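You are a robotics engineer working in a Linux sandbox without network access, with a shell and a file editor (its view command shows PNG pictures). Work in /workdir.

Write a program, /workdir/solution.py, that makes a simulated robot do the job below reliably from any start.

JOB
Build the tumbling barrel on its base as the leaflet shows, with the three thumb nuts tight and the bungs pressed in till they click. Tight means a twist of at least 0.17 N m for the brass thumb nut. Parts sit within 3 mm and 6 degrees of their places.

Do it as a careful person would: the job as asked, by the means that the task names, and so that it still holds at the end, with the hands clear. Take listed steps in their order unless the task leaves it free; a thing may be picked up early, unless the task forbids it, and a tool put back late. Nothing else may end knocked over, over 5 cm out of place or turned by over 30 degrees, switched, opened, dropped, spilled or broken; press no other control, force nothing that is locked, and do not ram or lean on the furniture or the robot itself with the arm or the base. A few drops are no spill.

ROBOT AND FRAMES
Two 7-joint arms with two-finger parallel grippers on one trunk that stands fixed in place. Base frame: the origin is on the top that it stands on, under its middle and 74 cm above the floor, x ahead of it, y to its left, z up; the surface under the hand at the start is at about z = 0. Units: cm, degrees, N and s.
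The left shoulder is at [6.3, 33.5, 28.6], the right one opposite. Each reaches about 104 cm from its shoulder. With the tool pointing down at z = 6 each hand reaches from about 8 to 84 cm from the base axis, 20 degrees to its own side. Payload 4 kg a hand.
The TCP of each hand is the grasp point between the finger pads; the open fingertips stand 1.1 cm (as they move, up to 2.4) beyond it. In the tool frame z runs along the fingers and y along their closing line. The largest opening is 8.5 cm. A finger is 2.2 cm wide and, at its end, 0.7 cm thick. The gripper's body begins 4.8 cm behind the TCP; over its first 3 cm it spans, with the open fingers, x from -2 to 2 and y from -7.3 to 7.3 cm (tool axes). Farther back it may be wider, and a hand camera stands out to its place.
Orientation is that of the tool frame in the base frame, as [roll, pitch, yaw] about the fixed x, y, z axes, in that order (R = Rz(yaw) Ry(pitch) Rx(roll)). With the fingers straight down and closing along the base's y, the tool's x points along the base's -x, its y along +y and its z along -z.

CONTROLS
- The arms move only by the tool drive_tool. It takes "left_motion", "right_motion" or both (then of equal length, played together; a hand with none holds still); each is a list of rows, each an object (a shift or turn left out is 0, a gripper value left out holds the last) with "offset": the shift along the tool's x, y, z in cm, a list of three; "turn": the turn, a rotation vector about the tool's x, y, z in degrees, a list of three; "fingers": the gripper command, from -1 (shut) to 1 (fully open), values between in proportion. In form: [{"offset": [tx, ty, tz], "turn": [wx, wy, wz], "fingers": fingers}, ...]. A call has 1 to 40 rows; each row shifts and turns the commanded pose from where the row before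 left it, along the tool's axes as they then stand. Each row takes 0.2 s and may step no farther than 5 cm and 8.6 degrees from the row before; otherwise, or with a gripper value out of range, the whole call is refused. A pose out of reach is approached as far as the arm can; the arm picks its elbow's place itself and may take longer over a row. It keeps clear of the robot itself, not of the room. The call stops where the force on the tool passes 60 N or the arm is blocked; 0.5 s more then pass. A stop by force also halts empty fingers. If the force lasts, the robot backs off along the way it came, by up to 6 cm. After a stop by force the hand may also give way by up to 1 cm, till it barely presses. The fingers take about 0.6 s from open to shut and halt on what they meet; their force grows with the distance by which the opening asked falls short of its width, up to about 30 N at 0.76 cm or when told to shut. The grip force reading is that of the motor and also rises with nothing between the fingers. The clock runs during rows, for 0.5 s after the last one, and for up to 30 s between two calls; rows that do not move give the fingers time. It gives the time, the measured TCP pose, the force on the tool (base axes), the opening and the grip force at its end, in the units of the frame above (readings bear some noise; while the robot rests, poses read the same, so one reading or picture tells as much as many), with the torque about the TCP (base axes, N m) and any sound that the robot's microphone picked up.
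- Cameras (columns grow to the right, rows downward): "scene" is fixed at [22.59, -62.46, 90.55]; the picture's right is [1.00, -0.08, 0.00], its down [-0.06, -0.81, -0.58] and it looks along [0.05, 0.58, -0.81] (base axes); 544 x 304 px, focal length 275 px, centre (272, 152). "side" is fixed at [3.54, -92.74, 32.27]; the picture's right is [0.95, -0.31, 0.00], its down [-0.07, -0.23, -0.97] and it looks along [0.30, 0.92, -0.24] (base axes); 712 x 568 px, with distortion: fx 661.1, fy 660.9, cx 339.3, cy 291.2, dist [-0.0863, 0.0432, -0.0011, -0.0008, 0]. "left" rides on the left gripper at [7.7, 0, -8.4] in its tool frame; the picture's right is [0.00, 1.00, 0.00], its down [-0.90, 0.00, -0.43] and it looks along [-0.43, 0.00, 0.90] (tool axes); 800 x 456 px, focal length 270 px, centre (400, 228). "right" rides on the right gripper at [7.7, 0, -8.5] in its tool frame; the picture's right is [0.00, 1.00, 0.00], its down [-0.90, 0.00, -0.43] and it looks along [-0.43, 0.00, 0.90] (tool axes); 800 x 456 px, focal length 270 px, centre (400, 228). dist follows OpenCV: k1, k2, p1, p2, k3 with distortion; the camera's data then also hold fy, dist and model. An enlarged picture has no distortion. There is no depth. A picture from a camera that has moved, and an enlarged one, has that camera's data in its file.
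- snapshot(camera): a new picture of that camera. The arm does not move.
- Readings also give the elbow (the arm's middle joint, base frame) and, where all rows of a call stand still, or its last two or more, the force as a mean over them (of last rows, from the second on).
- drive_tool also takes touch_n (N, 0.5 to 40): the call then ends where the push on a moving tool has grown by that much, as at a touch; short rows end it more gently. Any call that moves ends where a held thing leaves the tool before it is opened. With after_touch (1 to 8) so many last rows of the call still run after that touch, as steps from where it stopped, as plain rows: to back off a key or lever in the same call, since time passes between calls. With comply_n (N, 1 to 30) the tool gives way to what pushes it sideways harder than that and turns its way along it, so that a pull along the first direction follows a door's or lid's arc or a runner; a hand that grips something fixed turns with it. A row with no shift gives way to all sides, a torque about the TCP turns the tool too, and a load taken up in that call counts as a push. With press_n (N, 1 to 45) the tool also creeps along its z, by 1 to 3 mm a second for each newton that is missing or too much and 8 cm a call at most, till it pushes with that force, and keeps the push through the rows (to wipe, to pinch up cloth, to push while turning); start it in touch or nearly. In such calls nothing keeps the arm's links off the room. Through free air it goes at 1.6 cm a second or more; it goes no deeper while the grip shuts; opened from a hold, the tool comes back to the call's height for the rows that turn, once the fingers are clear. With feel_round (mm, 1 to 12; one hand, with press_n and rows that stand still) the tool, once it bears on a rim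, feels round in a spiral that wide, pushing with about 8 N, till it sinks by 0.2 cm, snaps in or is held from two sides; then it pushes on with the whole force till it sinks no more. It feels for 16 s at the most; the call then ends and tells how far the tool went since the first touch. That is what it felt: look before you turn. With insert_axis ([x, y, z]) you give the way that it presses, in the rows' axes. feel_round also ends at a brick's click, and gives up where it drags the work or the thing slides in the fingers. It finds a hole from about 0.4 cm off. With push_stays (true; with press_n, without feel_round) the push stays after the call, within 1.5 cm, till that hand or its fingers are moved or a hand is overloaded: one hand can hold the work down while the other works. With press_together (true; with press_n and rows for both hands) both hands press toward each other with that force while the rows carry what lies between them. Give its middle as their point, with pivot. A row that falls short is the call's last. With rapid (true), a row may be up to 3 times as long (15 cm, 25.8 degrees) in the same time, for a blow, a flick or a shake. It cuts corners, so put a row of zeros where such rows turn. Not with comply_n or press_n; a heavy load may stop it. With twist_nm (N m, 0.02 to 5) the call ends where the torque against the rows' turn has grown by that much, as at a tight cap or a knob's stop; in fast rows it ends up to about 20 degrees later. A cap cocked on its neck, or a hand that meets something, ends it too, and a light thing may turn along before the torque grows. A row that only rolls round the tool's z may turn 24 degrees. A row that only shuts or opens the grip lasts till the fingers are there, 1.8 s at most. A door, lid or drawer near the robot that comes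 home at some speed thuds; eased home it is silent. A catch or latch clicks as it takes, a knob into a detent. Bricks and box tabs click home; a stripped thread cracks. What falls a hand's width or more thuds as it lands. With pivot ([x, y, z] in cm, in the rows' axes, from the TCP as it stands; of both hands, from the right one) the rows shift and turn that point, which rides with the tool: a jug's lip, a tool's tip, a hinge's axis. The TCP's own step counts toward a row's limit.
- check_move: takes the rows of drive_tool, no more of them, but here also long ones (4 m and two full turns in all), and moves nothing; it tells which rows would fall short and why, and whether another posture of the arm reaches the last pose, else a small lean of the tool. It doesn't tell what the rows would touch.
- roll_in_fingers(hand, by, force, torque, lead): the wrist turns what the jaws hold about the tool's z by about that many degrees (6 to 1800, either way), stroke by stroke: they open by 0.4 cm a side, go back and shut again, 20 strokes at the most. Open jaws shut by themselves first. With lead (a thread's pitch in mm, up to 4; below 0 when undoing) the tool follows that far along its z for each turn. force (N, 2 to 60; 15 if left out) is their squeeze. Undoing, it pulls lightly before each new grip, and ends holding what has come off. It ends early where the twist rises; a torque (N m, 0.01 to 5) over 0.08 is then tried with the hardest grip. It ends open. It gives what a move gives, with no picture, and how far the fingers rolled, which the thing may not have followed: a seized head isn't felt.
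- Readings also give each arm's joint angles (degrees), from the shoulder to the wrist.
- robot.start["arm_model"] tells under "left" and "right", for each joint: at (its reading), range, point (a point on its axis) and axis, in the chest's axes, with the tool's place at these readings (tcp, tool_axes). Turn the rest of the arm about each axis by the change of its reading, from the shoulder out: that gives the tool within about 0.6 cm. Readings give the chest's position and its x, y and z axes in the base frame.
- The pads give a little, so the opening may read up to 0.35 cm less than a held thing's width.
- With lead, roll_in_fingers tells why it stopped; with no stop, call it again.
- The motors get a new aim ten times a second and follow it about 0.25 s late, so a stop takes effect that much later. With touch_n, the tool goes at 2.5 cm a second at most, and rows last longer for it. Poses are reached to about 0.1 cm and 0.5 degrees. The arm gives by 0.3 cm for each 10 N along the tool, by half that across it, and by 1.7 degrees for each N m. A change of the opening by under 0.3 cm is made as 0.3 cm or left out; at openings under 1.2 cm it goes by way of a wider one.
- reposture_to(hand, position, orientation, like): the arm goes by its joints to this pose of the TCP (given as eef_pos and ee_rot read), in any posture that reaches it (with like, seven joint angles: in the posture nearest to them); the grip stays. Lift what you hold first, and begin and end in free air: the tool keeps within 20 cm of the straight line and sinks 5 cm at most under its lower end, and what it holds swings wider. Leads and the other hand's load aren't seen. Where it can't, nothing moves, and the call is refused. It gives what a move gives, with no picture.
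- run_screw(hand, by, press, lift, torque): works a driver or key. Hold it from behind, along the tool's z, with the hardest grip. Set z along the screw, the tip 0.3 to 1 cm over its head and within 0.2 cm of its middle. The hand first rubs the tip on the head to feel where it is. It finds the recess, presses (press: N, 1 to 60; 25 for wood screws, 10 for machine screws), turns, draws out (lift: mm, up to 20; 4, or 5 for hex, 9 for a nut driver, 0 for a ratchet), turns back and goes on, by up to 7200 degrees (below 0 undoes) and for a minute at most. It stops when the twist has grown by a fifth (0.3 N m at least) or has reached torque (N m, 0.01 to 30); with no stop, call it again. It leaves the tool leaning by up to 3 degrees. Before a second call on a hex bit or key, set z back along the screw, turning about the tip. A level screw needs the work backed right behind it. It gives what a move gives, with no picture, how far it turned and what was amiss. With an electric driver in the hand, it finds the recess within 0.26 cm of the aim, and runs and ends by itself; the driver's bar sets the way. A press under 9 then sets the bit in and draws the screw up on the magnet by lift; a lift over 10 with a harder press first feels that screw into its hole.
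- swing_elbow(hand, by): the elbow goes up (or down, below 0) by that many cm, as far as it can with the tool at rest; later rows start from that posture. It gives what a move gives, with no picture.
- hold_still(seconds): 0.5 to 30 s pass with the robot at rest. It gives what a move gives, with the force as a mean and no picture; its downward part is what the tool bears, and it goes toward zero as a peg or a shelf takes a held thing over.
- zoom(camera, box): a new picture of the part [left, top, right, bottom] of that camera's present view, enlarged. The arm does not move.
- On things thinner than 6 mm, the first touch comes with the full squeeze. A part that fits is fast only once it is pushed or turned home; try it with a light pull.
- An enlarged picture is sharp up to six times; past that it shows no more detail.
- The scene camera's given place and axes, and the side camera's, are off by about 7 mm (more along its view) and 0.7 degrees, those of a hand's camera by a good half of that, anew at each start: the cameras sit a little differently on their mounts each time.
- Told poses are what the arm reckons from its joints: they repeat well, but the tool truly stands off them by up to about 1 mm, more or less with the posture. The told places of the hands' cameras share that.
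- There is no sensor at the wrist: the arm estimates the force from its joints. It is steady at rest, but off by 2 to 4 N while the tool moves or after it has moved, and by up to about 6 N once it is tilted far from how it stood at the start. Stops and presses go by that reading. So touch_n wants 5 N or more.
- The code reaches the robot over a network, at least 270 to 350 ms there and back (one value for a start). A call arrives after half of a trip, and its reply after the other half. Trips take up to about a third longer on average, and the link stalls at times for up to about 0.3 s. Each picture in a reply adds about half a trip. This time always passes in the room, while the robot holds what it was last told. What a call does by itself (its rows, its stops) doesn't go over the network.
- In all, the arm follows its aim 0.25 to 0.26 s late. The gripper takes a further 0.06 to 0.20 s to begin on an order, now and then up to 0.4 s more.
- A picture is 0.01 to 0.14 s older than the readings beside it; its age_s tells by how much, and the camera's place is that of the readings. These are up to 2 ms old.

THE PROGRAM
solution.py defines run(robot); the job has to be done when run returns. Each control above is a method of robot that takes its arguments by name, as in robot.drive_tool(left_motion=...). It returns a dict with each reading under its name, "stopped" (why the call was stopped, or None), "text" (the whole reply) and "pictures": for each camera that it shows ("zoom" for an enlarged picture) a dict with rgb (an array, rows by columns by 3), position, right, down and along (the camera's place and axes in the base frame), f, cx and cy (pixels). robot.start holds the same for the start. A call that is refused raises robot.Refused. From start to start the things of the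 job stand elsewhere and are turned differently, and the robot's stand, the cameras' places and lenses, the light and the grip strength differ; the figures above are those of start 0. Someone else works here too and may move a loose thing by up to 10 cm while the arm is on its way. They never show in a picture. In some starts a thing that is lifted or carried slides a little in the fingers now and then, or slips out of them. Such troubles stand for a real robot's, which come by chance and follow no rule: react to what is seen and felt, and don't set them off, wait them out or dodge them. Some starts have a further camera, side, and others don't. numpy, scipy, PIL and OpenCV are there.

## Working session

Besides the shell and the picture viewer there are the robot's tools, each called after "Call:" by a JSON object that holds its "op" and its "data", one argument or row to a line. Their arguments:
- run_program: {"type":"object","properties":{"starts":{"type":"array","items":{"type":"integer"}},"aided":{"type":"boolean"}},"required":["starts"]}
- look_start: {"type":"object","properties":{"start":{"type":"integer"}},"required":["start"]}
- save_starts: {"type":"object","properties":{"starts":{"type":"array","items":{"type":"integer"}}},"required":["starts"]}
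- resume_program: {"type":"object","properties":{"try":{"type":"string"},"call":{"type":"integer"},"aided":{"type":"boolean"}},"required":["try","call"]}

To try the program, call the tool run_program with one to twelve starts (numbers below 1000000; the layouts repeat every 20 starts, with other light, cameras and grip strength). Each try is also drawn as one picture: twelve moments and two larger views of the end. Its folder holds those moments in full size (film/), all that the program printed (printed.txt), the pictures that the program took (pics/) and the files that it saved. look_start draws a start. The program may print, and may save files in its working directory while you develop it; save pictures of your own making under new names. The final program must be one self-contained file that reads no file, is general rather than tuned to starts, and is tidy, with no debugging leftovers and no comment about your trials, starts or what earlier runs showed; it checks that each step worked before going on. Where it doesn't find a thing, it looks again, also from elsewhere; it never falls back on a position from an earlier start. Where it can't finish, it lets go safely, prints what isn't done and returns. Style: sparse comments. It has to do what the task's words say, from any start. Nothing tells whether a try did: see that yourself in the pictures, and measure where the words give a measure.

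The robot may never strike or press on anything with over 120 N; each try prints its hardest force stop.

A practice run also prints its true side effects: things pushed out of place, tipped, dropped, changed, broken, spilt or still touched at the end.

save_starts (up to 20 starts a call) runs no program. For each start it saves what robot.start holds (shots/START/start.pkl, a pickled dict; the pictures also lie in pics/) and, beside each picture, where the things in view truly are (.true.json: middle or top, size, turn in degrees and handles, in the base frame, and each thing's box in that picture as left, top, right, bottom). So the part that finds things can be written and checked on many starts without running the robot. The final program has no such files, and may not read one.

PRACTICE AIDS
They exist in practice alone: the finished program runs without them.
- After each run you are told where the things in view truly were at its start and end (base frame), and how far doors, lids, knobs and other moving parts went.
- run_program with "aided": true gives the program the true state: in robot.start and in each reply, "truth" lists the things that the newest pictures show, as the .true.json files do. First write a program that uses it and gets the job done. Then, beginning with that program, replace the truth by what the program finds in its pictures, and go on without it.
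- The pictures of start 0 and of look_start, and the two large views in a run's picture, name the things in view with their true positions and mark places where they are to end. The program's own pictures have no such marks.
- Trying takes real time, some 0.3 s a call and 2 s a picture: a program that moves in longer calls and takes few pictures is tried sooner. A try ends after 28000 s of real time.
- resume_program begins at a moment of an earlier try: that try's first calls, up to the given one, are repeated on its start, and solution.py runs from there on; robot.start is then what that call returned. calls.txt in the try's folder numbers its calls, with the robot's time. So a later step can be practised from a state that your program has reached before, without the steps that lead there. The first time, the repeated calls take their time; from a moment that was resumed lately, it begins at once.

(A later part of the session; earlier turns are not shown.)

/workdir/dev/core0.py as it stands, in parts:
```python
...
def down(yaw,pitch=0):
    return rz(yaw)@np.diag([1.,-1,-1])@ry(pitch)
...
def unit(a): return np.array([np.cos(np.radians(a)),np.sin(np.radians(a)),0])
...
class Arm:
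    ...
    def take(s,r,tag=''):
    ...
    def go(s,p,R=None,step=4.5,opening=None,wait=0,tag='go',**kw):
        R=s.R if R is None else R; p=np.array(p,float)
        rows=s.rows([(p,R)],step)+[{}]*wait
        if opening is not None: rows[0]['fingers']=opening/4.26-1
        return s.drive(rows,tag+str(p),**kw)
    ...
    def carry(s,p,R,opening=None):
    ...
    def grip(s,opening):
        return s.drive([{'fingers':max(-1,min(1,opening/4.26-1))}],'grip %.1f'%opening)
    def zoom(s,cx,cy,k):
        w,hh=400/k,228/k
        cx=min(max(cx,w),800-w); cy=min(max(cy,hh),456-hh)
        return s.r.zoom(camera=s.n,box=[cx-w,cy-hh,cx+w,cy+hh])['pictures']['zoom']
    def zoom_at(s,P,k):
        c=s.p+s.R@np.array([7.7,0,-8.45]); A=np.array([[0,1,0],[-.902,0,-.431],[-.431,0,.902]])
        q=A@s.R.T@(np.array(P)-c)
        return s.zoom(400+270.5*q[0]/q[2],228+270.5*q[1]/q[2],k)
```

```bash
cd /workdir && tail -40 runs/009_start14/printed.txt | cut -c1-260; ls runs/009_start14/pics | tail -40; cat shots/14/pics/*right*.true.json | head -80; ls shots/14 shots/14/pics
```

```text
dict_keys(['stopped', 'text', 'clock', 'left_eef_pos', 'left_ee_rot', 'left_ft_force', 'left_torque', 'left_opening', 'left_grip_force', 'left_joint angles', 'left_elbow', 'right_eef_pos', 'right_ee_rot', 'right_ft_force', 'right_torque', 'right_opening', 'rig
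 485.4 r carry[ 23.9 -49.6  22. ] [ 23.93 -49.66  22.13] [179.7   0.   90. ] F [ 1.1  1.  -1.4] T [-0.15, 0.2, -0.25] op 1.94 0.2 q [-26  -3  17 127   1  56 132]  
 488.4 r carry[ 23.9 -49.6  20. ] [ 23.89 -49.58  19.96] [179.9   0.4  29.9] F [-0.6  1.   1.3] T [-0.32, -0.05, 0.21] op 1.94 0.0 q [-27  -1  16 130   1  51  72]  
 491.5 r carry[ 23.9 -49.6  20. ] [ 23.87 -49.63  19.94] [-179.8    0.1  -39.8] F [-0.3  0.5  0.9] T [-0.23, -0.04, 0.01] op 1.94 0.0 q [-28   0  16 129   0  51   4]  
 494.7 r carry[ 23.9 -49.6  20. ] [ 23.85 -49.57  20.01] [-179.9   -0.2 -110.1] F [-0.5  0.3  0.5] T [-0.21, 0.15, -0.07] op 1.94 0.0 q [-28  -1  15 130   0  51 -67]  
 497.8 r carry[ 23.9 -49.6  12. ] [ 23.84 -49.59  11.99] [-179.8    0.2  -47.8] F [0.9 1.  1.5] T [-0.13, 0.24, 0.07] op 1.94 0.0 q [-34  11  10 138  -4  31   1]  
 500.9 r go[ 23.9 -49.6   4. ] [ 23.93 -49.62   4.05] [179.7   0.1 -48.4] F [-1.1  0.7  2. ] T [-0.25, 0.08, -0.04] op 5.0 0.1 q [-39  27   5 143 -11  10   6]  
 502.4 r grip 0.0 [ 23.94 -49.61   4.07] [179.7   0.1 -48.3] F [-0.9 -0.1  1.3] T [-0.16, 0.04, -0.11] op 3.38 35.7 q [-39  27   5 143 -11  10   6]  
 505.5 r go[ 23.9 -49.6  20. ] [ 23.79 -49.6   20.  ] [-180.    -0.2  -47.8] F [ 1.8 -0.9 -1.9] T [0.01, 0.34, -0.01] op 3.38 35.7 q [-30  -1  13 130   0  51  -5]  
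 508.5 r carry[ 42. -50.  41.] [ 42.03 -50.06  40.99] [-179.7   -0.1  -47.9] F [-1.4  0.1 -2.6] T [-0.22, -0.16, -0.1] op 3.38 35.7 q [-20  11   7  75  -2  94 -21]  
 513.0 l jump[  42.   26.    0.   81.  -17.   60. -125.] [ 42.   -10.01  27.96] [179.7  20.   90.1] F [-0.8  0.  -0.1] T [0.02, -0.04, -0.05] op 8.53 0.0 q [  42   26    0   82  -17   60 -125]  
 515.6 l go[ 42. -27.  24.] [ 41.93 -26.95  24.08] [-179.2   69.7   90.6] F [ 0.5 -1.2  1. ] T [0.17, 0.22, -0.09] op 8.53 0.0 q [  3  71 -76  99 -53  -7 -57]  
326_zoom.json
326_zoom.png
328_zoom.json
328_zoom.png
330_zoom.json
330_zoom.png
332_zoom.json
332_zoom.png
334_zoom.json
334_zoom.png
335_zoom.json
335_zoom.png
338_zoom.json
338_zoom.png
340_zoom.json
340_zoom.png
345_zoom.json
345_zoom.png
346_zoom.json
346_zoom.png
347_side.json
347_side.png
348_zoom.json
348_zoom.png
{"time_s": 0.0, "things": [{"name": "wooden stave", "centre": [26.5, -2.0, 5.6], "size": [6.8, 0.8, 10.0], "yaw": -90.0, "tilt": 0, "foot_top_z": [0.6, 10.6]}, {"name": "wooden stave", "centre": [30.5, -2.0, 5.6], "size": [6.8, 0.8, 10.0], "yaw": -90.0, "tilt": 0, "foot_top_z": [0.6, 10.6]}, {"name": "wooden stave", "centre": [34.5, -2.0, 5.6], "size": [6.8, 0.8, 10.0], "yaw": -90.0, "tilt": 0, "foot_top_z": [0.6, 10.6]}, {"name": "wooden stave", "centre": [38.5, -2.0, 5.6], "size": [6.8, 0.8, 10.0], "yaw": -90.0, "tilt": 0, "foot_top_z": [0.6, 10.6], "box": [727, 0, 800, 24]}, {"name": "wooden stave", "centre": [42.5, -2.0, 5.6], "size": [6.8, 0.8, 10.0], "yaw": -90.0, "tilt": 0, "foot_top_z": [0.6, 10.6], "box": [707, 50, 800, 71]}, {"name": "wooden stave", "centre": [46.5, -2.0, 5.6], "size": [6.8, 0.8, 10.0], "yaw": -90.0, "tilt": 0, "foot_top_z": [0.6, 10.6], "box": [689, 104, 800, 115]}, {"name": "blue vane", "centre": [26.5, 7.5, 5.5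], "size": [4.0, 0.5, 9.8], "yaw": -90.0, "tilt": 0, "foot_top_z": [0.6, 10.4]}, {"name": "blue vane", "centre": [31.0, 7.5, 5.5], "size": [4.0, 0.5, 9.8], "yaw": -90.0, "tilt": 0, "foot_top_z": [0.6, 10.4]}, {"name": "blue vane", "centre": [35.5, 7.5, 5.5], "size": [4.0, 0.5, 9.8], "yaw": -90.0, "tilt": 0, "foot_top_z": [0.6, 10.4]}, {"name": "six-sided axle", "centre": [44.0, 7.5, 7.6], "size": [1.8, 1.6, 14.0], "yaw": -90.0, "tilt": 0, "foot_top_z": [0.6, 14.6]}, {"name": "spacer tube", "centre": [29.5, 14.4, 5.6], "size": [1.4, 1.4, 10.0], "yaw": -90.0, "tilt": 0, "foot_top_z": [0.6, 10.6]}, {"name": "spacer tube", "centre": [36.5, 14.4, 5.6], "size": [1.4, 1.4, 10.0], "yaw": -90.0, "tilt": 0, "foot_top_z": [0.6, 10.6]}, {"name": "spacer tube", "centre": [43.5, 14.4, 5.6], "size": [1.4, 1.4, 10.0], "yaw": -90.0, "tilt": 0, "foot_top_z": [0.6, 10.6]}, {"name": "green end plate", "centre": [23.9, -49.6, 1.9], "size": [19.4, 19.4, 3.8], "yaw": 12.0, "tilt": 0, "foot_top_z": [0.0, 3.8]}, {"name": "brass thumb nut", "centre": [57.4, -49.0, 0.8], "size": [2.5, 2.5, 1.5], "yaw": -104.0, "tilt": 0, "foot_top_z": [0.0, 1.5], "box": [300, 187, 322, 208]}, {"name": "orange bung", "centre": [22.4, -21.7, 1.2], "size": [2.7, 2.7, 2.4], "yaw": -71.0, "tilt": 0, "foot_top_z": [0.0, 2.4]}]}shots/14:
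pics
start.pkl

shots/14/pics:
000_left.json
000_left.png
000_left.true.json
000_right.json
000_right.png
000_right.true.json
000_scene.json
000_scene.png
000_scene.true.json
000_side.json
000_side.png
000_side.true.json
```

View /workdir/start0/pics/000_scene.png

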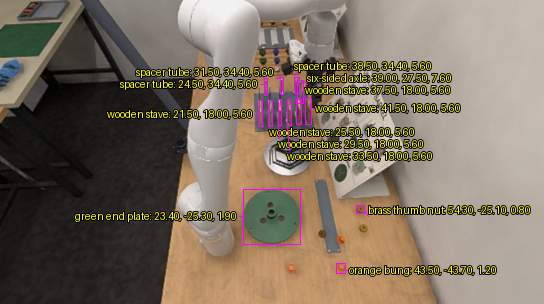

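```bash
cd /workdir && cat tmp/mont.py; python3 tmp/mont.py tmp/m1.png 2 1.0 runs/009_start14/pics/{326,330,334,335,338,340}_zoom.png; python3 -c "
import cv2;print(cv2.imread('runs/009_start14/pics/326_zoom.png').shape)"; cat runs/009_start14/pics/326_zoom.json
```

```text
import sys, cv2, numpy as np
def mont(files, cols, scale, out):
    ims=[cv2.imread(f) for f in files]
    ims=[cv2.resize(i,None,fx=scale,fy=scale,interpolation=cv2.INTER_AREA if scale<1 else cv2.INTER_CUBIC) for i in ims]
    h=max(i.shape[0] for i in ims); w=max(i.shape[1] for i in ims)
    rows=(len(ims)+cols-1)//cols
    M=np.zeros((rows*h,cols*w,3),np.uint8)
    for k,i in enumerate(ims):
        cv2.putText(i,files[k][-28:],(3,14),0,0.45,(0,255,255),1)
        M[k//cols*h:k//cols*h+i.shape[0],k%cols*w:k%cols*w+i.shape[1]]=i
    cv2.imwrite(out,M)
if __name__=='__main__':
    mont(sys.argv[4:],int(sys.argv[2]),float(sys.argv[3]),sys.argv[1])
(456, 800, 3)
{"position": [23.9, -42.0, 30.6], "right": [1.0, 0.0001, 0.0039], "down": [-0.0015, -0.9027, 0.4302], "along": [0.0035, -0.4302, -0.9027], "f": 513.8, "cx": 402.4, "cy": 326.6, "age_s": 0.033}
```

View /workdir/tmp/m1.png

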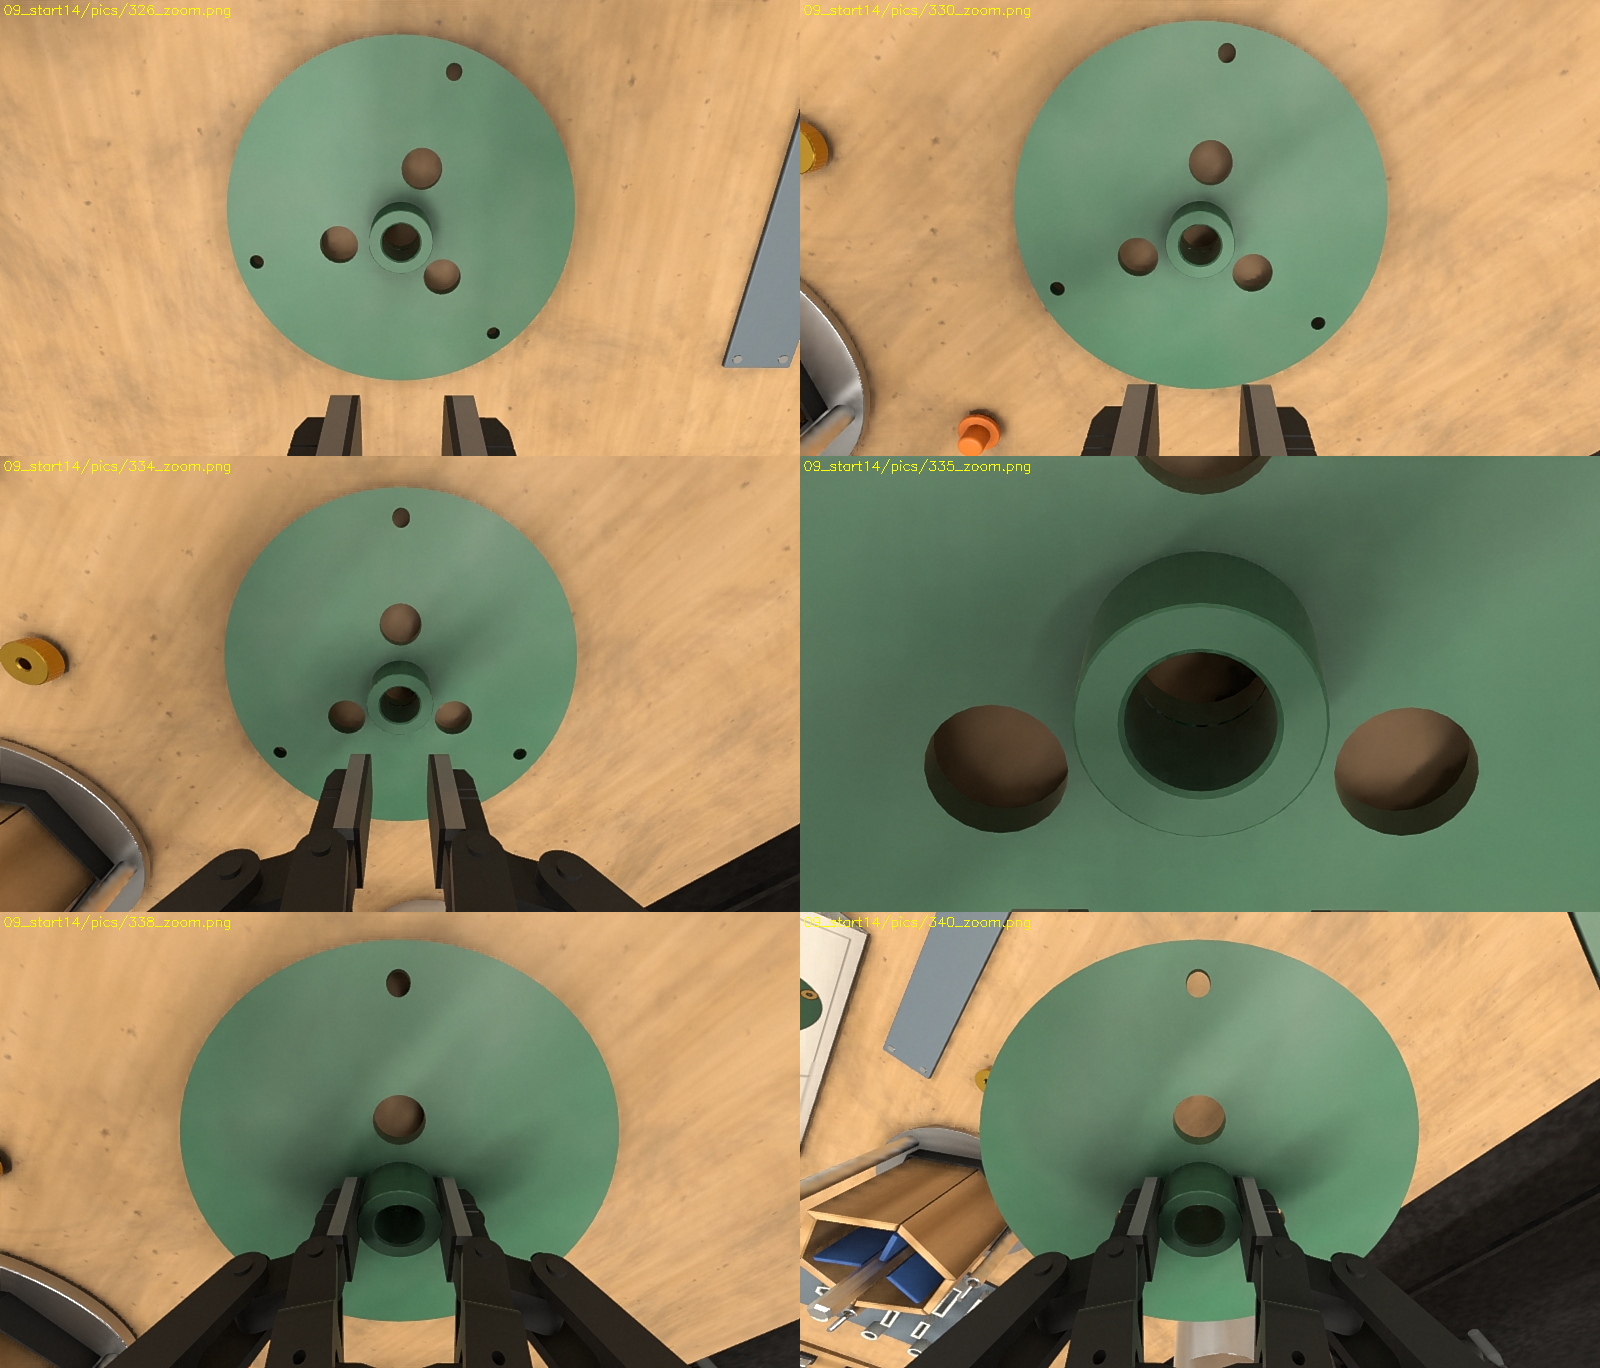

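```bash
cd /workdir && python3 tmp/mont.py tmp/m1.png 2 1.0 runs/009_start14/pics/{345,348}_zoom.png; ls runs/002_start0/pics runs/003_start0/pics | head -80; cat runs/009_start14/calls.txt | tail -28 | cut -c1-150
```

```text
runs/002_start0/pics:
000_left.json
000_left.png
000_right.json
000_right.png
000_scene.json
000_scene.png
000_side.json
000_side.png
001_zoom.json
001_zoom.png
002_zoom.json
002_zoom.png
003_zoom.json
003_zoom.png
004_zoom.json
004_zoom.png
005_zoom.json
005_zoom.png
006_zoom.json
006_zoom.png
007_zoom.json
007_zoom.png
008_zoom.json
008_zoom.png
009_zoom.json
009_zoom.png
010_zoom.json
010_zoom.png
011_zoom.json
011_zoom.png
012_zoom.json
012_zoom.png

runs/003_start0/pics:
000_left.json
000_left.png
000_right.json
000_right.png
000_scene.json
000_scene.png
000_side.json
000_side.png
002_zoom.json
002_zoom.png
003_zoom.json
003_zoom.png
004_zoom.json
004_zoom.png
005_zoom.json
005_zoom.png
006_zoom.json
006_zoom.png
009_zoom.json
009_zoom.png
010_zoom.json
010_zoom.png
012_zoom.json
012_zoom.png
013_zoom.json
013_zoom.png
016_zoom.json
016_zoom.png
017_zoom.json
017_zoom.png
021_zoom.json
021_zoom.png
022_zoom.json
022_zoom.png
023_zoom.json
023_zoom.png
024_zoom.json
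024_zoom.png
025_zoom.json
025_zoom.png
027_zoom.json
027_zoom.png
028_zoom.json
028_zoom.png
029_zoom.json
277 472.3 s drive_tool
278 473.7 s drive_tool
279 475.7 s drive_tool
280 481.2 s drive_tool
281 482.5 s hold_still
282 485.4 s drive_tool
283 485.7 s zoom
284 488.4 s drive_tool
285 488.7 s zoom
286 491.5 s drive_tool
287 491.9 s zoom
288 494.7 s drive_tool
289 495.1 s zoom
290 497.8 s drive_tool
291 498.2 s zoom
292 498.7 s zoom
293 500.9 s drive_tool
294 502.4 s drive_tool
295 502.7 s zoom
296 505.5 s drive_tool
297 505.8 s zoom
298 508.5 s drive_tool
299 513.0 s reposture_to
300 515.6 s drive_tool
301 515.9 s zoom
302 516.4 s zoom
303 517.0 s snapshot
304 517.5 s zoom
```

View /workdir/tmp/m1.png

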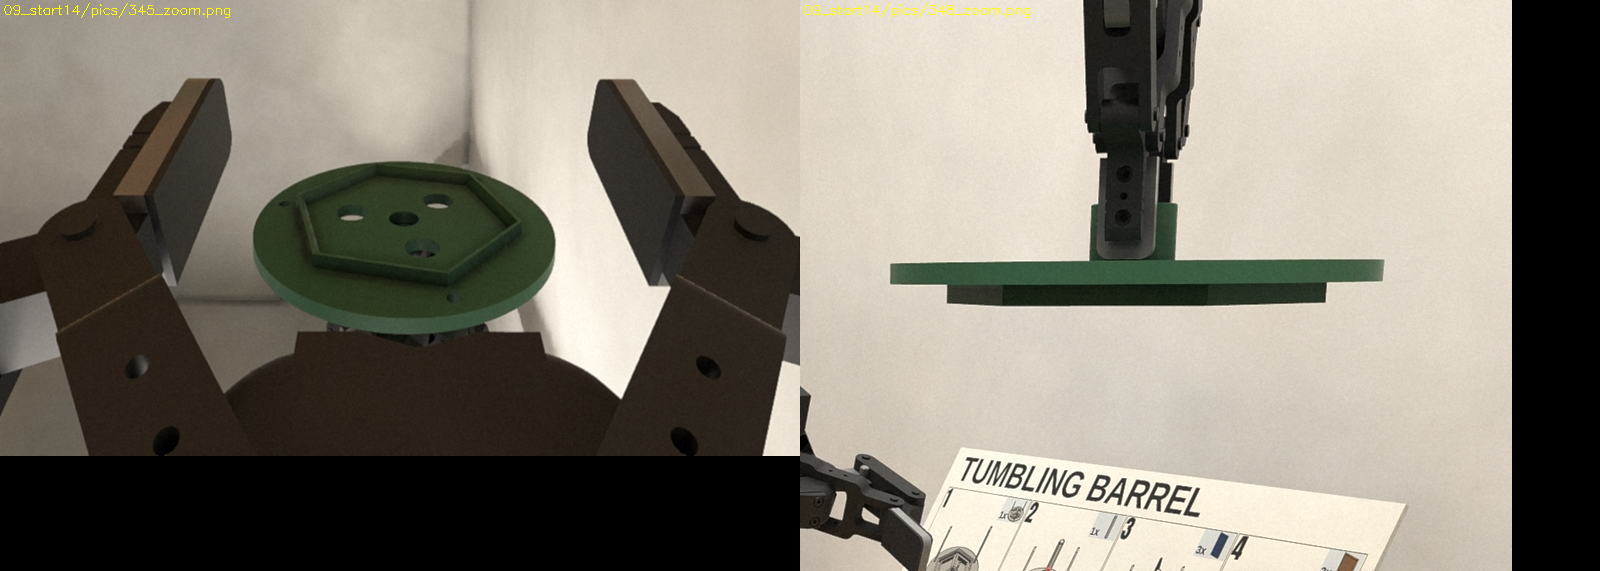

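```bash
cd /workdir && cat dev/model14.py | cut -c1-200 | head -3; cat > dev/e7.py <<'EOF'
def fine(a,p,R):
    for i in range(2):
        e=np.linalg.norm(a.p-p); r=np.degrees(Rot.from_matrix(a.R.T@R).magnitude())
        if e<0.08 and r<0.4: break
        a.go(p,R,tag='fine')
REC=[]
def z(a,P,k,tag):
    p=a.zoom_at(P,k); REC.append((tag,p,a.p.copy(),a.R.copy(),a.open)); pickle.dump(REC,open('recs.pkl','wb'))
def fixzoom(robot,name,P,half):
    c=robot.snapshot(camera=name)['pictures'][name]; q=np.array([c['right'],c['down'],c['along']])@(np.array(P)-c['position'])
    u,v=c['cx']+c['f']*q[0]/q[2],c['cy']+c['f']*q[1]/q[2]; h=c['f']*half/q[2]; H,W=c['rgb'].shape[:2]
    return robot.zoom(camera=name,box=[max(0,u-h*1.25),max(0,v-h),min(W,u+h*1.25),min(H,v+h)])['pictures']['zoom']
def run(robot):
    robot.start.update(robot.hold_still(seconds=.5))
    L,R=Arm(robot,'left'),Arm(robot,'right')
    B=np.array([36.5,-20,0])
    R.go(R.p*[1,1,0]+[0,0,22],down(-48))
    R1=down(-30.3)
    R.carry(B+[0,0,22],R1); fine(R,B+[0,0,22],R1)
    z(R,B+[0,0,19]+unit(-30)*4,1.0,'held22')
    R.go(B+[0,0,17.3],R1,step=.4,touch_n=10); fine(R,B+[0,0,17.3],R1)
    z(R,B+[0,0,14.5]+unit(-30)*4,1.0,'held17')
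    R.go(B+[0,0,16.1],R1,step=.3,touch_n=10)
    z(R,B+[0,0,13]+unit(-30)*8.5,4.0,'held16')
    R.go(B+[0,0,13.85],R1,step=.2,touch_n=12)
    z(R,B+[0,0,11.6]+unit(-30)*4,1.0,'down')
    R.grip(4.2)
    R.go(B+[0,0,22],R1,step=2)
    z(R,B+[0,0,11.6],1.3,'seated')
    fixzoom(robot,'side',B+[0,0,8],11)
EOF
cat dev/core0.py dev/e7.py > solution.py
```

```text
MODEL={'left': {'at': [41.9, 19.04, -2.36, 88.39, 0.81, 72.54, 135.61], 'range': [[-175.0, 175.0], [-126.0, 126.0], [-175.0, 175.0], [2.0, 145.0], [-175.0, 175.0], [-117.0, 117.0], [-175.0, 175.0]], '
```

Call:
{"op": "resume_program", "data": {
  "try": "009_start14",
  "call": 297
}}

```text
start 14: the program ran to its end; ended at 530 s after 17 calls; force stops 0; side effects: none; picture: runs/010_start14/film.png
truly, at the start (base frame, cm): wooden stave middle [26.5, -2.0, 5.6], turned -90.0 degrees; wooden stave middle [30.5, -2.0, 5.6], turned -90.0 degrees; wooden stave middle [34.5, -2.0, 5.6], turned -90.0 degrees; wooden stave middle [38.5, -2.0, 5.6], turned -90.0 degrees; wooden stave middle [42.5, -2.0, 5.6], turned -90.0 degrees; wooden stave middle [46.5, -2.0, 5.6], turned -90.0 degrees; blue vane middle [26.5, 7.5, 5.5], turned -90.0 degrees; blue vane middle [31.0, 7.5, 5.5], turned -90.0 degrees; blue vane middle [35.5, 7.5, 5.5], turned -90.0 degrees; six-sided axle middle [44.0, 7.5, 7.6], turned -90.0 degrees; spacer tube middle [29.5, 14.4, 5.6], turned -90.0 degrees; spacer tube middle [36.5, 14.4, 5.6], turned -90.0 degrees; spacer tube middle [43.5, 14.4, 5.6], turned -90.0 degrees; green end plate middle [23.9, -49.6, 1.9], turned 12.0 degrees; brass thumb nut middle [57.4, -49.0, 0.8], turned -104.0 degrees; orange bung middle [22.4, -21.7, 1.2], turned -71.0 degrees
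truly, at the end (base frame, cm): wooden stave middle [39.4, -24.8, 5.8], turned -150.0 degrees; wooden stave middle [33.7, -24.9, 5.8], turned 150.0 degrees; wooden stave middle [30.9, -20.1, 5.8], turned 90.0 degrees; wooden stave middle [33.7, -15.1, 5.8], turned 30.0 degrees; six-sided axle middle [36.5, -20.0, 7.8], turned -120.0 degrees; spacer tube middle [43.8, -24.3, 5.8], turned 150.0 degrees; spacer tube middle [29.2, -24.3, 5.8], turned -167.0 degrees; green end plate middle [36.4, -20.0, 11.9], turned 30.0 degrees; brass thumb nut middle [57.4, -49.0, 0.8], turned -104.0 degrees; orange bung middle [22.4, -21.7, 1.2], turned -71.0 degrees; brass thumb nut middle [59.9, -54.2, 0.8], turned -10.0 degrees; orange bung middle [56.9, -63.7, 1.2], turned -102.0 degrees; brass thumb nut middle [40.2, -36.6, 0.8], turned 35.0 degrees; orange bung middle [22.6, -29.8, 1.2], turned 12.0 degrees; barrel base middle [36.5, -20.0, 6.2], turned -90.0 degrees; leaflet middle [62.9, -20.0, 13.3], turned -90.0 degrees
 508.7 r go[ 23.79 -49.62  22.  ] [ 23.79 -49.58  22.  ] [-179.6    0.1  -47.8] F [-0.4  1.  -4. ] T [-0.33, 0.04, -0.18] op 3.38 36.1 q [-30  -3  13 127   0  56  -5]  
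 512.1 r carry[ 36.5 -20.   22. ] [ 36.76 -20.23  21.82] [179.8   0.2 -30.5] F [-1.   0.1 -2.7] T [-0.24, -0.08, 0.03] op 3.38 36.1 q [  9  11 -16 113   3  57 -57]  
 513.9 r fine[ 36.5 -20.   22. ] [ 36.42 -19.89  22.04] [179.9  -0.3 -30.6] F [-0.5 -1.4 -3.5] T [-0.03, -0.05, -0.05] op 3.38 35.6 q [ 10  10 -16 113   4  57 -58]  
 514.9 r fine[ 36.5 -20.   22. ] [ 36.53 -20.05  22.01] [-179.8    0.3  -30.1] F [-0.7 -1.3 -3.4] T [-0.12, 0.11, -0.11] op 3.38 35.7 q [  9  10 -16 113   3  57 -56]  
 518.7 r go[ 36.5 -20.   17.3] [ 36.51 -20.03  17.31] [179.9  -0.2 -30.1] F [-0.5 -0.4 -2.3] T [-0.11, 0.04, 0.03] op 3.38 35.5 q [ 11  14 -15 118   5  48 -59]  
 521.1 r go[ 36.5 -20.   16.1] [ 36.49 -20.02  16.06] [179.8  -0.2 -30.6] F [ 1.4 -0.3 -0.9] T [-0.08, 0.26, 0.0] op 3.38 36.0 q [ 11  16 -15 120   6  45 -60]  
 524.8 r go[ 36.5  -20.    13.85] [ 36.53 -19.98  14.09] [180.    0.2 -30.1] F [-1.   1.4  2.6] T [-0.45, -0.09, -0.04] op 3.38 36.2 q [ 11  18 -14 121   6  42 -60]  
 527.0 r grip 4.2 [ 36.5  -20.    14.08] [179.9   0.2 -30.2] F [-0.8  1.   0.7] T [-0.23, -0.09, -0.03] op 4.25 0.1 q [ 11  18 -14 121   6  42 -60]  
 528.6 r go[ 36.5 -20.   22. ] [ 36.42 -20.02  21.93] [-179.6    0.3  -30.2] F [ 0.3 -0.4 -0.5] T [-0.11, 0.2, 0.01] op 4.25 0.1 q [  9  10 -15 114   3  57 -56]
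```

```bash
cd /workdir && ls runs/010_start14/pics | tail -16; python3 tmp/mont.py tmp/m1.png 2 1.0 $(ls runs/010_start14/pics/*zoom.png | tail -6)
```

```text
342_zoom.json
342_zoom.png
348_zoom.json
348_zoom.png
350_zoom.json
350_zoom.png
352_zoom.json
352_zoom.png
354_zoom.json
354_zoom.png
358_zoom.json
358_zoom.png
359_side.json
359_side.png
360_zoom.json
360_zoom.png
```

View /workdir/tmp/m1.png

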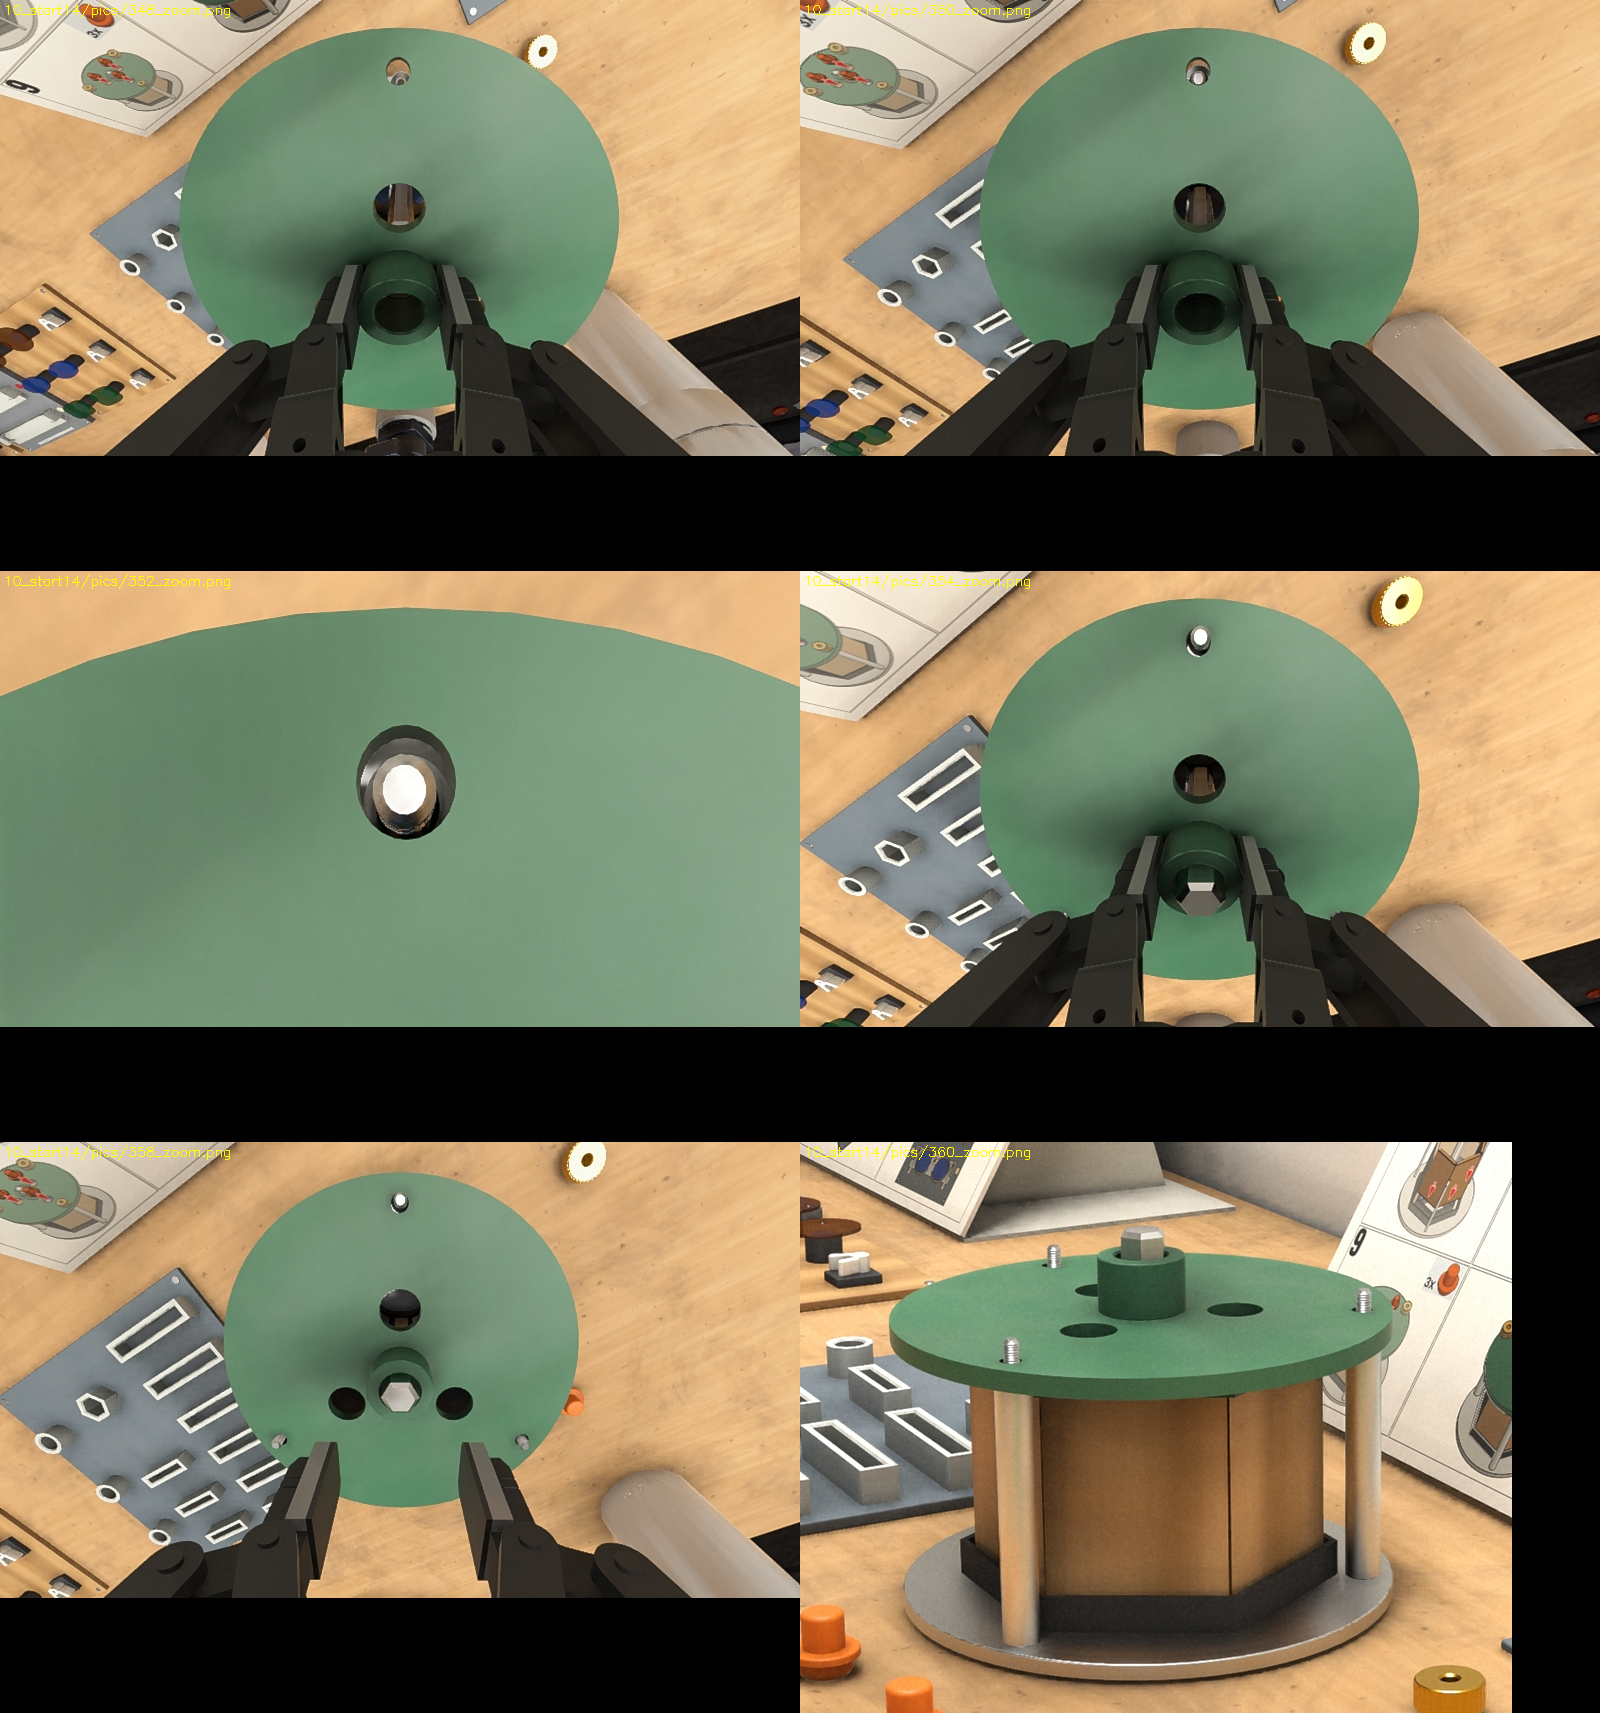

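```bash
cd /workdir && tail -3 runs/010_start14/calls.txt; python3 - <<'EOF'
s=open('/workdir/dev/e7.py').read()
head=s[:s.index('def run(robot)')]
open('/workdir/dev/e_head.py','w').write(head)
EOF
cat > dev/e8.py <<'EOF'
def run(robot):
    robot.start.update(robot.hold_still(seconds=.5))
    L,R=Arm(robot,'left'),Arm(robot,'right')
    B=np.array([36.5,-20,0]); N=np.array([40.2,-36.6,0])
    R.carry(N+[0,0,22],down(-90),opening=4.5)
    z(R,N+[0,0,1],5,'nut22')
    R.go(N+[0,0,10],down(-90)); z(R,N+[0,0,1],5,'nut10')
    R.go(N+[0,0,5],down(-90)); fine(R,N+[0,0,5],down(-90)); z(R,N+[0,0,1],4,'nut5')
    R.go(N+[0,0,2.7],down(-90),step=1)
    R.grip(0); z(R,N+[0,0,1],4,'nutgrip')
    R.go(N+[0,0,20],down(-90)); z(R,N+[0,0,18.3],4,'nutheld')
    Q=B+unit(-30)*8.5; R1=down(-30)
    R.carry(Q+[0,0,20],R1); 
    R.go(Q+[0,0,16.5],R1); fine(R,Q+[0,0,16.5],R1); z(R,Q+[0,0,13.5],3,'nutabove')
    fixzoom(robot,'side',Q+[0,0,13],3)
    R.go(Q+[0,0,14.3],R1,step=.15,touch_n=6)
    z(R,Q+[0,0,13],3,'nuton')
    fixzoom(robot,'side',Q+[0,0,13],3)
    r=robot.roll_in_fingers(hand='right',by=720,force=15,torque=0.25,lead=1.0); R.take(r,'roll'); print(r['text'])
    z(R,Q+[0,0,13],3,'rolled')
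    fixzoom(robot,'side',Q+[0,0,13],3)
    r=robot.roll_in_fingers(hand='right',by=1800,force=15,torque=0.25,lead=1.0); R.take(r,'roll'); print(r['text'])
    z(R,Q+[0,0,13],3,'rolled')
    fixzoom(robot,'side',Q+[0,0,13],3)
EOF
cat dev/core0.py dev/e_head.py dev/e8.py > solution.py
```

```text
312 528.9 s zoom
313 529.4 s snapshot
314 530.0 s zoom
```

Call:
{"op": "resume_program", "data": {
  "try": "010_start14",
  "call": 312
}}

```text
start 14: the program ran to its end; ended at 684 s after 33 calls; force stops 0; side effects: none; picture: runs/011_start14/film.png
truly, at the start (base frame, cm): wooden stave middle [26.5, -2.0, 5.6], turned -90.0 degrees; wooden stave middle [30.5, -2.0, 5.6], turned -90.0 degrees; wooden stave middle [34.5, -2.0, 5.6], turned -90.0 degrees; wooden stave middle [38.5, -2.0, 5.6], turned -90.0 degrees; wooden stave middle [42.5, -2.0, 5.6], turned -90.0 degrees; wooden stave middle [46.5, -2.0, 5.6], turned -90.0 degrees; blue vane middle [26.5, 7.5, 5.5], turned -90.0 degrees; blue vane middle [31.0, 7.5, 5.5], turned -90.0 degrees; blue vane middle [35.5, 7.5, 5.5], turned -90.0 degrees; six-sided axle middle [44.0, 7.5, 7.6], turned -90.0 degrees; spacer tube middle [29.5, 14.4, 5.6], turned -90.0 degrees; spacer tube middle [36.5, 14.4, 5.6], turned -90.0 degrees; spacer tube middle [43.5, 14.4, 5.6], turned -90.0 degrees; green end plate middle [23.9, -49.6, 1.9], turned 12.0 degrees; brass thumb nut middle [57.4, -49.0, 0.8], turned -104.0 degrees; orange bung middle [22.4, -21.7, 1.2], turned -71.0 degrees
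truly, at the end (base frame, cm): wooden stave middle [39.4, -24.8, 5.8], turned -150.0 degrees; wooden stave middle [33.7, -24.9, 5.8], turned 150.0 degrees; wooden stave middle [30.9, -20.1, 5.8], turned 90.0 degrees; wooden stave middle [33.8, -15.1, 5.8], turned 30.0 degrees; wooden stave middle [39.4, -15.2, 5.8], turned -30.0 degrees; wooden stave middle [42.1, -20.0, 5.8], turned -90.0 degrees; six-sided axle middle [36.5, -20.0, 7.8], turned -120.0 degrees; spacer tube middle [43.9, -24.3, 5.8], turned 150.0 degrees; spacer tube middle [29.2, -24.3, 5.8], turned -167.0 degrees; green end plate middle [36.5, -20.0, 11.9], turned 30.0 degrees; brass thumb nut middle [57.4, -49.0, 0.8], turned -104.0 degrees; orange bung middle [22.4, -21.7, 1.2], turned -71.0 degrees; brass thumb nut middle [59.9, -54.2, 0.8], turned -10.0 degrees; orange bung middle [56.9, -63.7, 1.2], turned -102.0 degrees; brass thumb nut middle [43.9, -24.3, 12.5], turned -76.0 degrees; orange bung middle [22.6, -29.8, 1.2], turned 12.0 degrees
  1.  -0.5] T [-0.27, 0.23, -0.04] op 2.48 35.9 q [  4  21 -12 110   6  49 -49]  
 556.3 r go[ 43.86 -24.25  14.3 ] [ 43.88 -24.24  14.85] [-179.8   -0.1  -30.2] F [ 0.8 -0.9  1.2] T [-0.04, 0.34, -0.05] op 2.48 36.2 q [  4  23 -11 111   6  46 -49] stopped in row 13 (right hand): the force on the tool changed by as much as was asked; the commanded pose now lies on the row's line, as far along as the tool got ["stopped in row 13 (right hand): the force on the tool changed by as much as was asked; the commanded pose now lies on the row's line, as far along as the tool got"]
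 608.5 r roll [ 43.81 -24.25  14.65] [179.5  -0.2 150. ] F [ 1.2  0.8 -0.4] T [-0.05, 0.26, -0.11] op 3.74 0.1 q [  61   40   75  113  -45   63 -176]  ['fingers rolled: 720.0', 'strokes: 5']
clock: 608.5
left_eef_pos: [26.57, 57.49, 34.58]
left_ee_rot: [179.9, 0.1, 139.7]
left_ft_force: [1.5, 0.9, -1.0]
left_mean force: [1.56, 0.89, -0.94]
left_torque: [-0.07, 0.23, -0.02]
left_opening: 8.53
left_grip_force: 0.1
left_joint angles: [-35.9, 0.8, 14.7, 98.6, -0.3, 80.5, -89.0]
left_elbow: [6.31, 33.9, 70.7]
right_eef_pos: [43.81, -24.25, 14.65]
right_ee_rot: [179.5, -0.2, 150.0]
right_ft_force: [1.2, 0.8, -0.4]
right_mean force: [1.02, 0.87, -0.28]
right_torque: [-0.05, 0.26, -0.11]
right_opening: 3.74
right_grip_force: 0.1
right_joint angles: [60.8, 40.5, 75.3, 113.2, -45.2, 63.4, -175.5]
right_elbow: [20.42, -9.19, 60.2]
chest position: [0.0, -0.0, 28.6]
chest axes: [[1.0, 0.0, 0.0], [0.0, 1.0, 0.0], [0.0, 0.0, 1.0]]
fingers rolled: 720.0
strokes: 5
 682.5 r roll [ 43.88 -24.26  14.3 ] [-179.9    0.1  149.5] F [0.2 0.1 1.7] T [-0.01, 0.18, -0.02] op 3.71 0.1 q [  61   42   76  113  -46   64 -176]  ['fingers rolled: 900.0', 'strokes: 6']
clock: 682.5
left_eef_pos: [26.57, 57.49, 34.58]
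left_ee_rot: [179.9, 0.1, 139.7]
left_ft_force: [1.5, 1.0, -0.9]
left_mean force: [1.43, 1.03, -0.87]
left_torque: [-0.1, 0.22, -0.02]
left_opening: 8.53
left_grip_force: 0.0
left_joint angles: [-35.9, 0.8, 14.7, 98.6, -0.3, 80.5, -89.0]
left_elbow: [6.31, 33.9, 70.7]
right_eef_pos: [43.88, -24.26, 14.3]
right_ee_rot: [-179.9, 0.1, 149.5]
right_ft_force: [0.2, 0.1, 1.7]
right_mean force: [0.05, 0.14, 1.67]
right_torque: [-0.01, 0.18, -0.02]
right_opening: 3.71
right_grip_force: 0.1
right_joint angles: [61.2, 41.7, 75.9, 113.2, -45.9, 63.6, -175.7]
right_elbow: [20.61, -8.6, 59.6]
chest position: [0.0, -0.0, 28.6]
chest axes: [[1.0, 0.0, 0.0], [0.0, 1.0, 0.0], [0.0, 0.0, 1.0]]
fingers rolled: 900.0
strokes: 6
```

```bash
cd /workdir && cut -c1-250 runs/011_start14/printed.txt | head -14; python3 tmp/mont.py tmp/m1.png 3 0.7 $(ls runs/011_start14/pics/*zoom.png | tail -13); tail -8 runs/011_start14/calls.txt
```

```text
 533.0 r carry[ 40.2 -36.6  22. ] [ 40.22 -36.65  22.03] [-179.8   -0.2  -90.1] F [-0.2  1.3 -0.1] T [-0.33, 0.21, 0.0] op 4.57 0.0 q [ -4  11   3 112   0  57 -83]  
 535.0 r go[ 40.2 -36.6  10. ] [ 40.24 -36.59  10.04] [-179.9   -0.2  -90. ] F [ 0.4 -0.4  0.2] T [-0.16, 0.09, -0.02] op 4.57 0.0 q [ -4  24   3 123  -2  34 -82]  
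 536.7 r go[ 40.2 -36.6   5. ] [ 40.11 -36.53   4.95] [179.8   0.4 -90. ] F [0.9 1.2 0.5] T [-0.39, 0.3, -0.04] op 4.57 0.1 q [ -5  31   2 125  -4  24 -80]  
 537.8 r fine[ 40.2 -36.6   5. ] [ 40.3  -36.66   5.05] [-179.7   -0.2  -90. ] F [ 1.1  0.8 -0.9] T [-0.21, 0.26, -0.14] op 4.57 0.0 q [ -4  31   3 125  -3  24 -81]  
 538.8 r fine[ 40.2 -36.6   5. ] [ 40.22 -36.52   5.02] [179.8  -0.1 -89.9] F [ 1.5  0.1 -0.5] T [-0.09, 0.22, -0.06] op 4.57 0.1 q [ -4  31   3 125  -3  24 -81]  
 540.9 r go[ 40.2 -36.6   2.7] [ 40.13 -36.62   2.68] [179.8  -0.1 -90. ] F [-0.8  0.2  0.3] T [-0.09, 0.07, 0.03] op 4.57 0.0 q [ -4  34   2 126  -4  20 -80]  
 542.9 r grip 0.0 [ 40.13 -36.66   2.66] [179.9   0.3 -90. ] F [ 0.2 -0.4  1. ] T [0.01, 0.13, 0.03] op 2.48 36.2 q [ -5  34   2 126  -4  20 -80]  
 545.0 r go[ 40.2 -36.6  20. ] [ 40.12 -36.52  20.02] [-179.8   -0.3  -90. ] F [ 0.5 -0.3 -0.4] T [-0.2, 0.2, 0.0] op 2.48 36.1 q [ -4  12   2 114   0  53 -84]  
 548.0 r carry[ 43.86 -24.25  20.  ] [ 43.92 -24.26  20.01] [-179.9   -0.1  -30.1] F [-0.9 -1.1 -0.6] T [-0.05, -0.22, -0.03] op 2.48 36.0 q [  3  18 -12 106   5  56 -48]  
 549.1 r go[ 43.86 -24.25  16.5 ] [ 43.8  -24.25  16.47] [-179.9    0.4  -30.2] F [0.1 0.6 0.8] T [-0.21, 0.07, 0.06] op 2.48 35.7 q [  4  22 -12 109   5  50 -48]  
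 550.2 r fine[ 43.86 -24.25  16.5 ] [ 43.93 -24.29  16.57] [179.7  -0.2 -29.7] F [ 0.1  0.5 -0.2] T [-0.32, 0.16, -0.05] op 2.48 35.7 q [  4  22 -12 109   6  50 -49]  
 551.2 r fine[ 43.86 -24.25  16.5 ] [ 43.81 -24.25  16.47] [-179.8   -0.1  -30.2] F [ 0.7  1.  -0.5] T [-0.27, 0.23, -0.04] op 2.48 35.9 q [  4  21 -12 110   6  49 -49]  
 556.3 r go[ 43.86 -24.25  14.3 ] [ 43.88 -24.24  14.85] [-179.8   -0.1  -30.2] F [ 0.8 -0.9  1.2] T [-0.04, 0.34, -0.05] op 2.48 36.2 q [  4  23 -11 111   6  46 -49] stopped in row 13 (right hand): the force on the tool changed by as much as was ask
 608.5 r roll [ 43.81 -24.25  14.65] [179.5  -0.2 150. ] F [ 1.2  0.8 -0.4] T [-0.05, 0.26, -0.11] op 3.74 0.1 q [  61   40   75  113  -45   63 -176]  ['fingers rolled: 720.0', 'strokes: 5']
338 608.5 s roll_in_fingers
339 608.8 s zoom
340 609.3 s snapshot
341 609.9 s zoom
342 682.5 s roll_in_fingers
343 682.8 s zoom
344 683.4 s snapshot
345 683.9 s zoom
```

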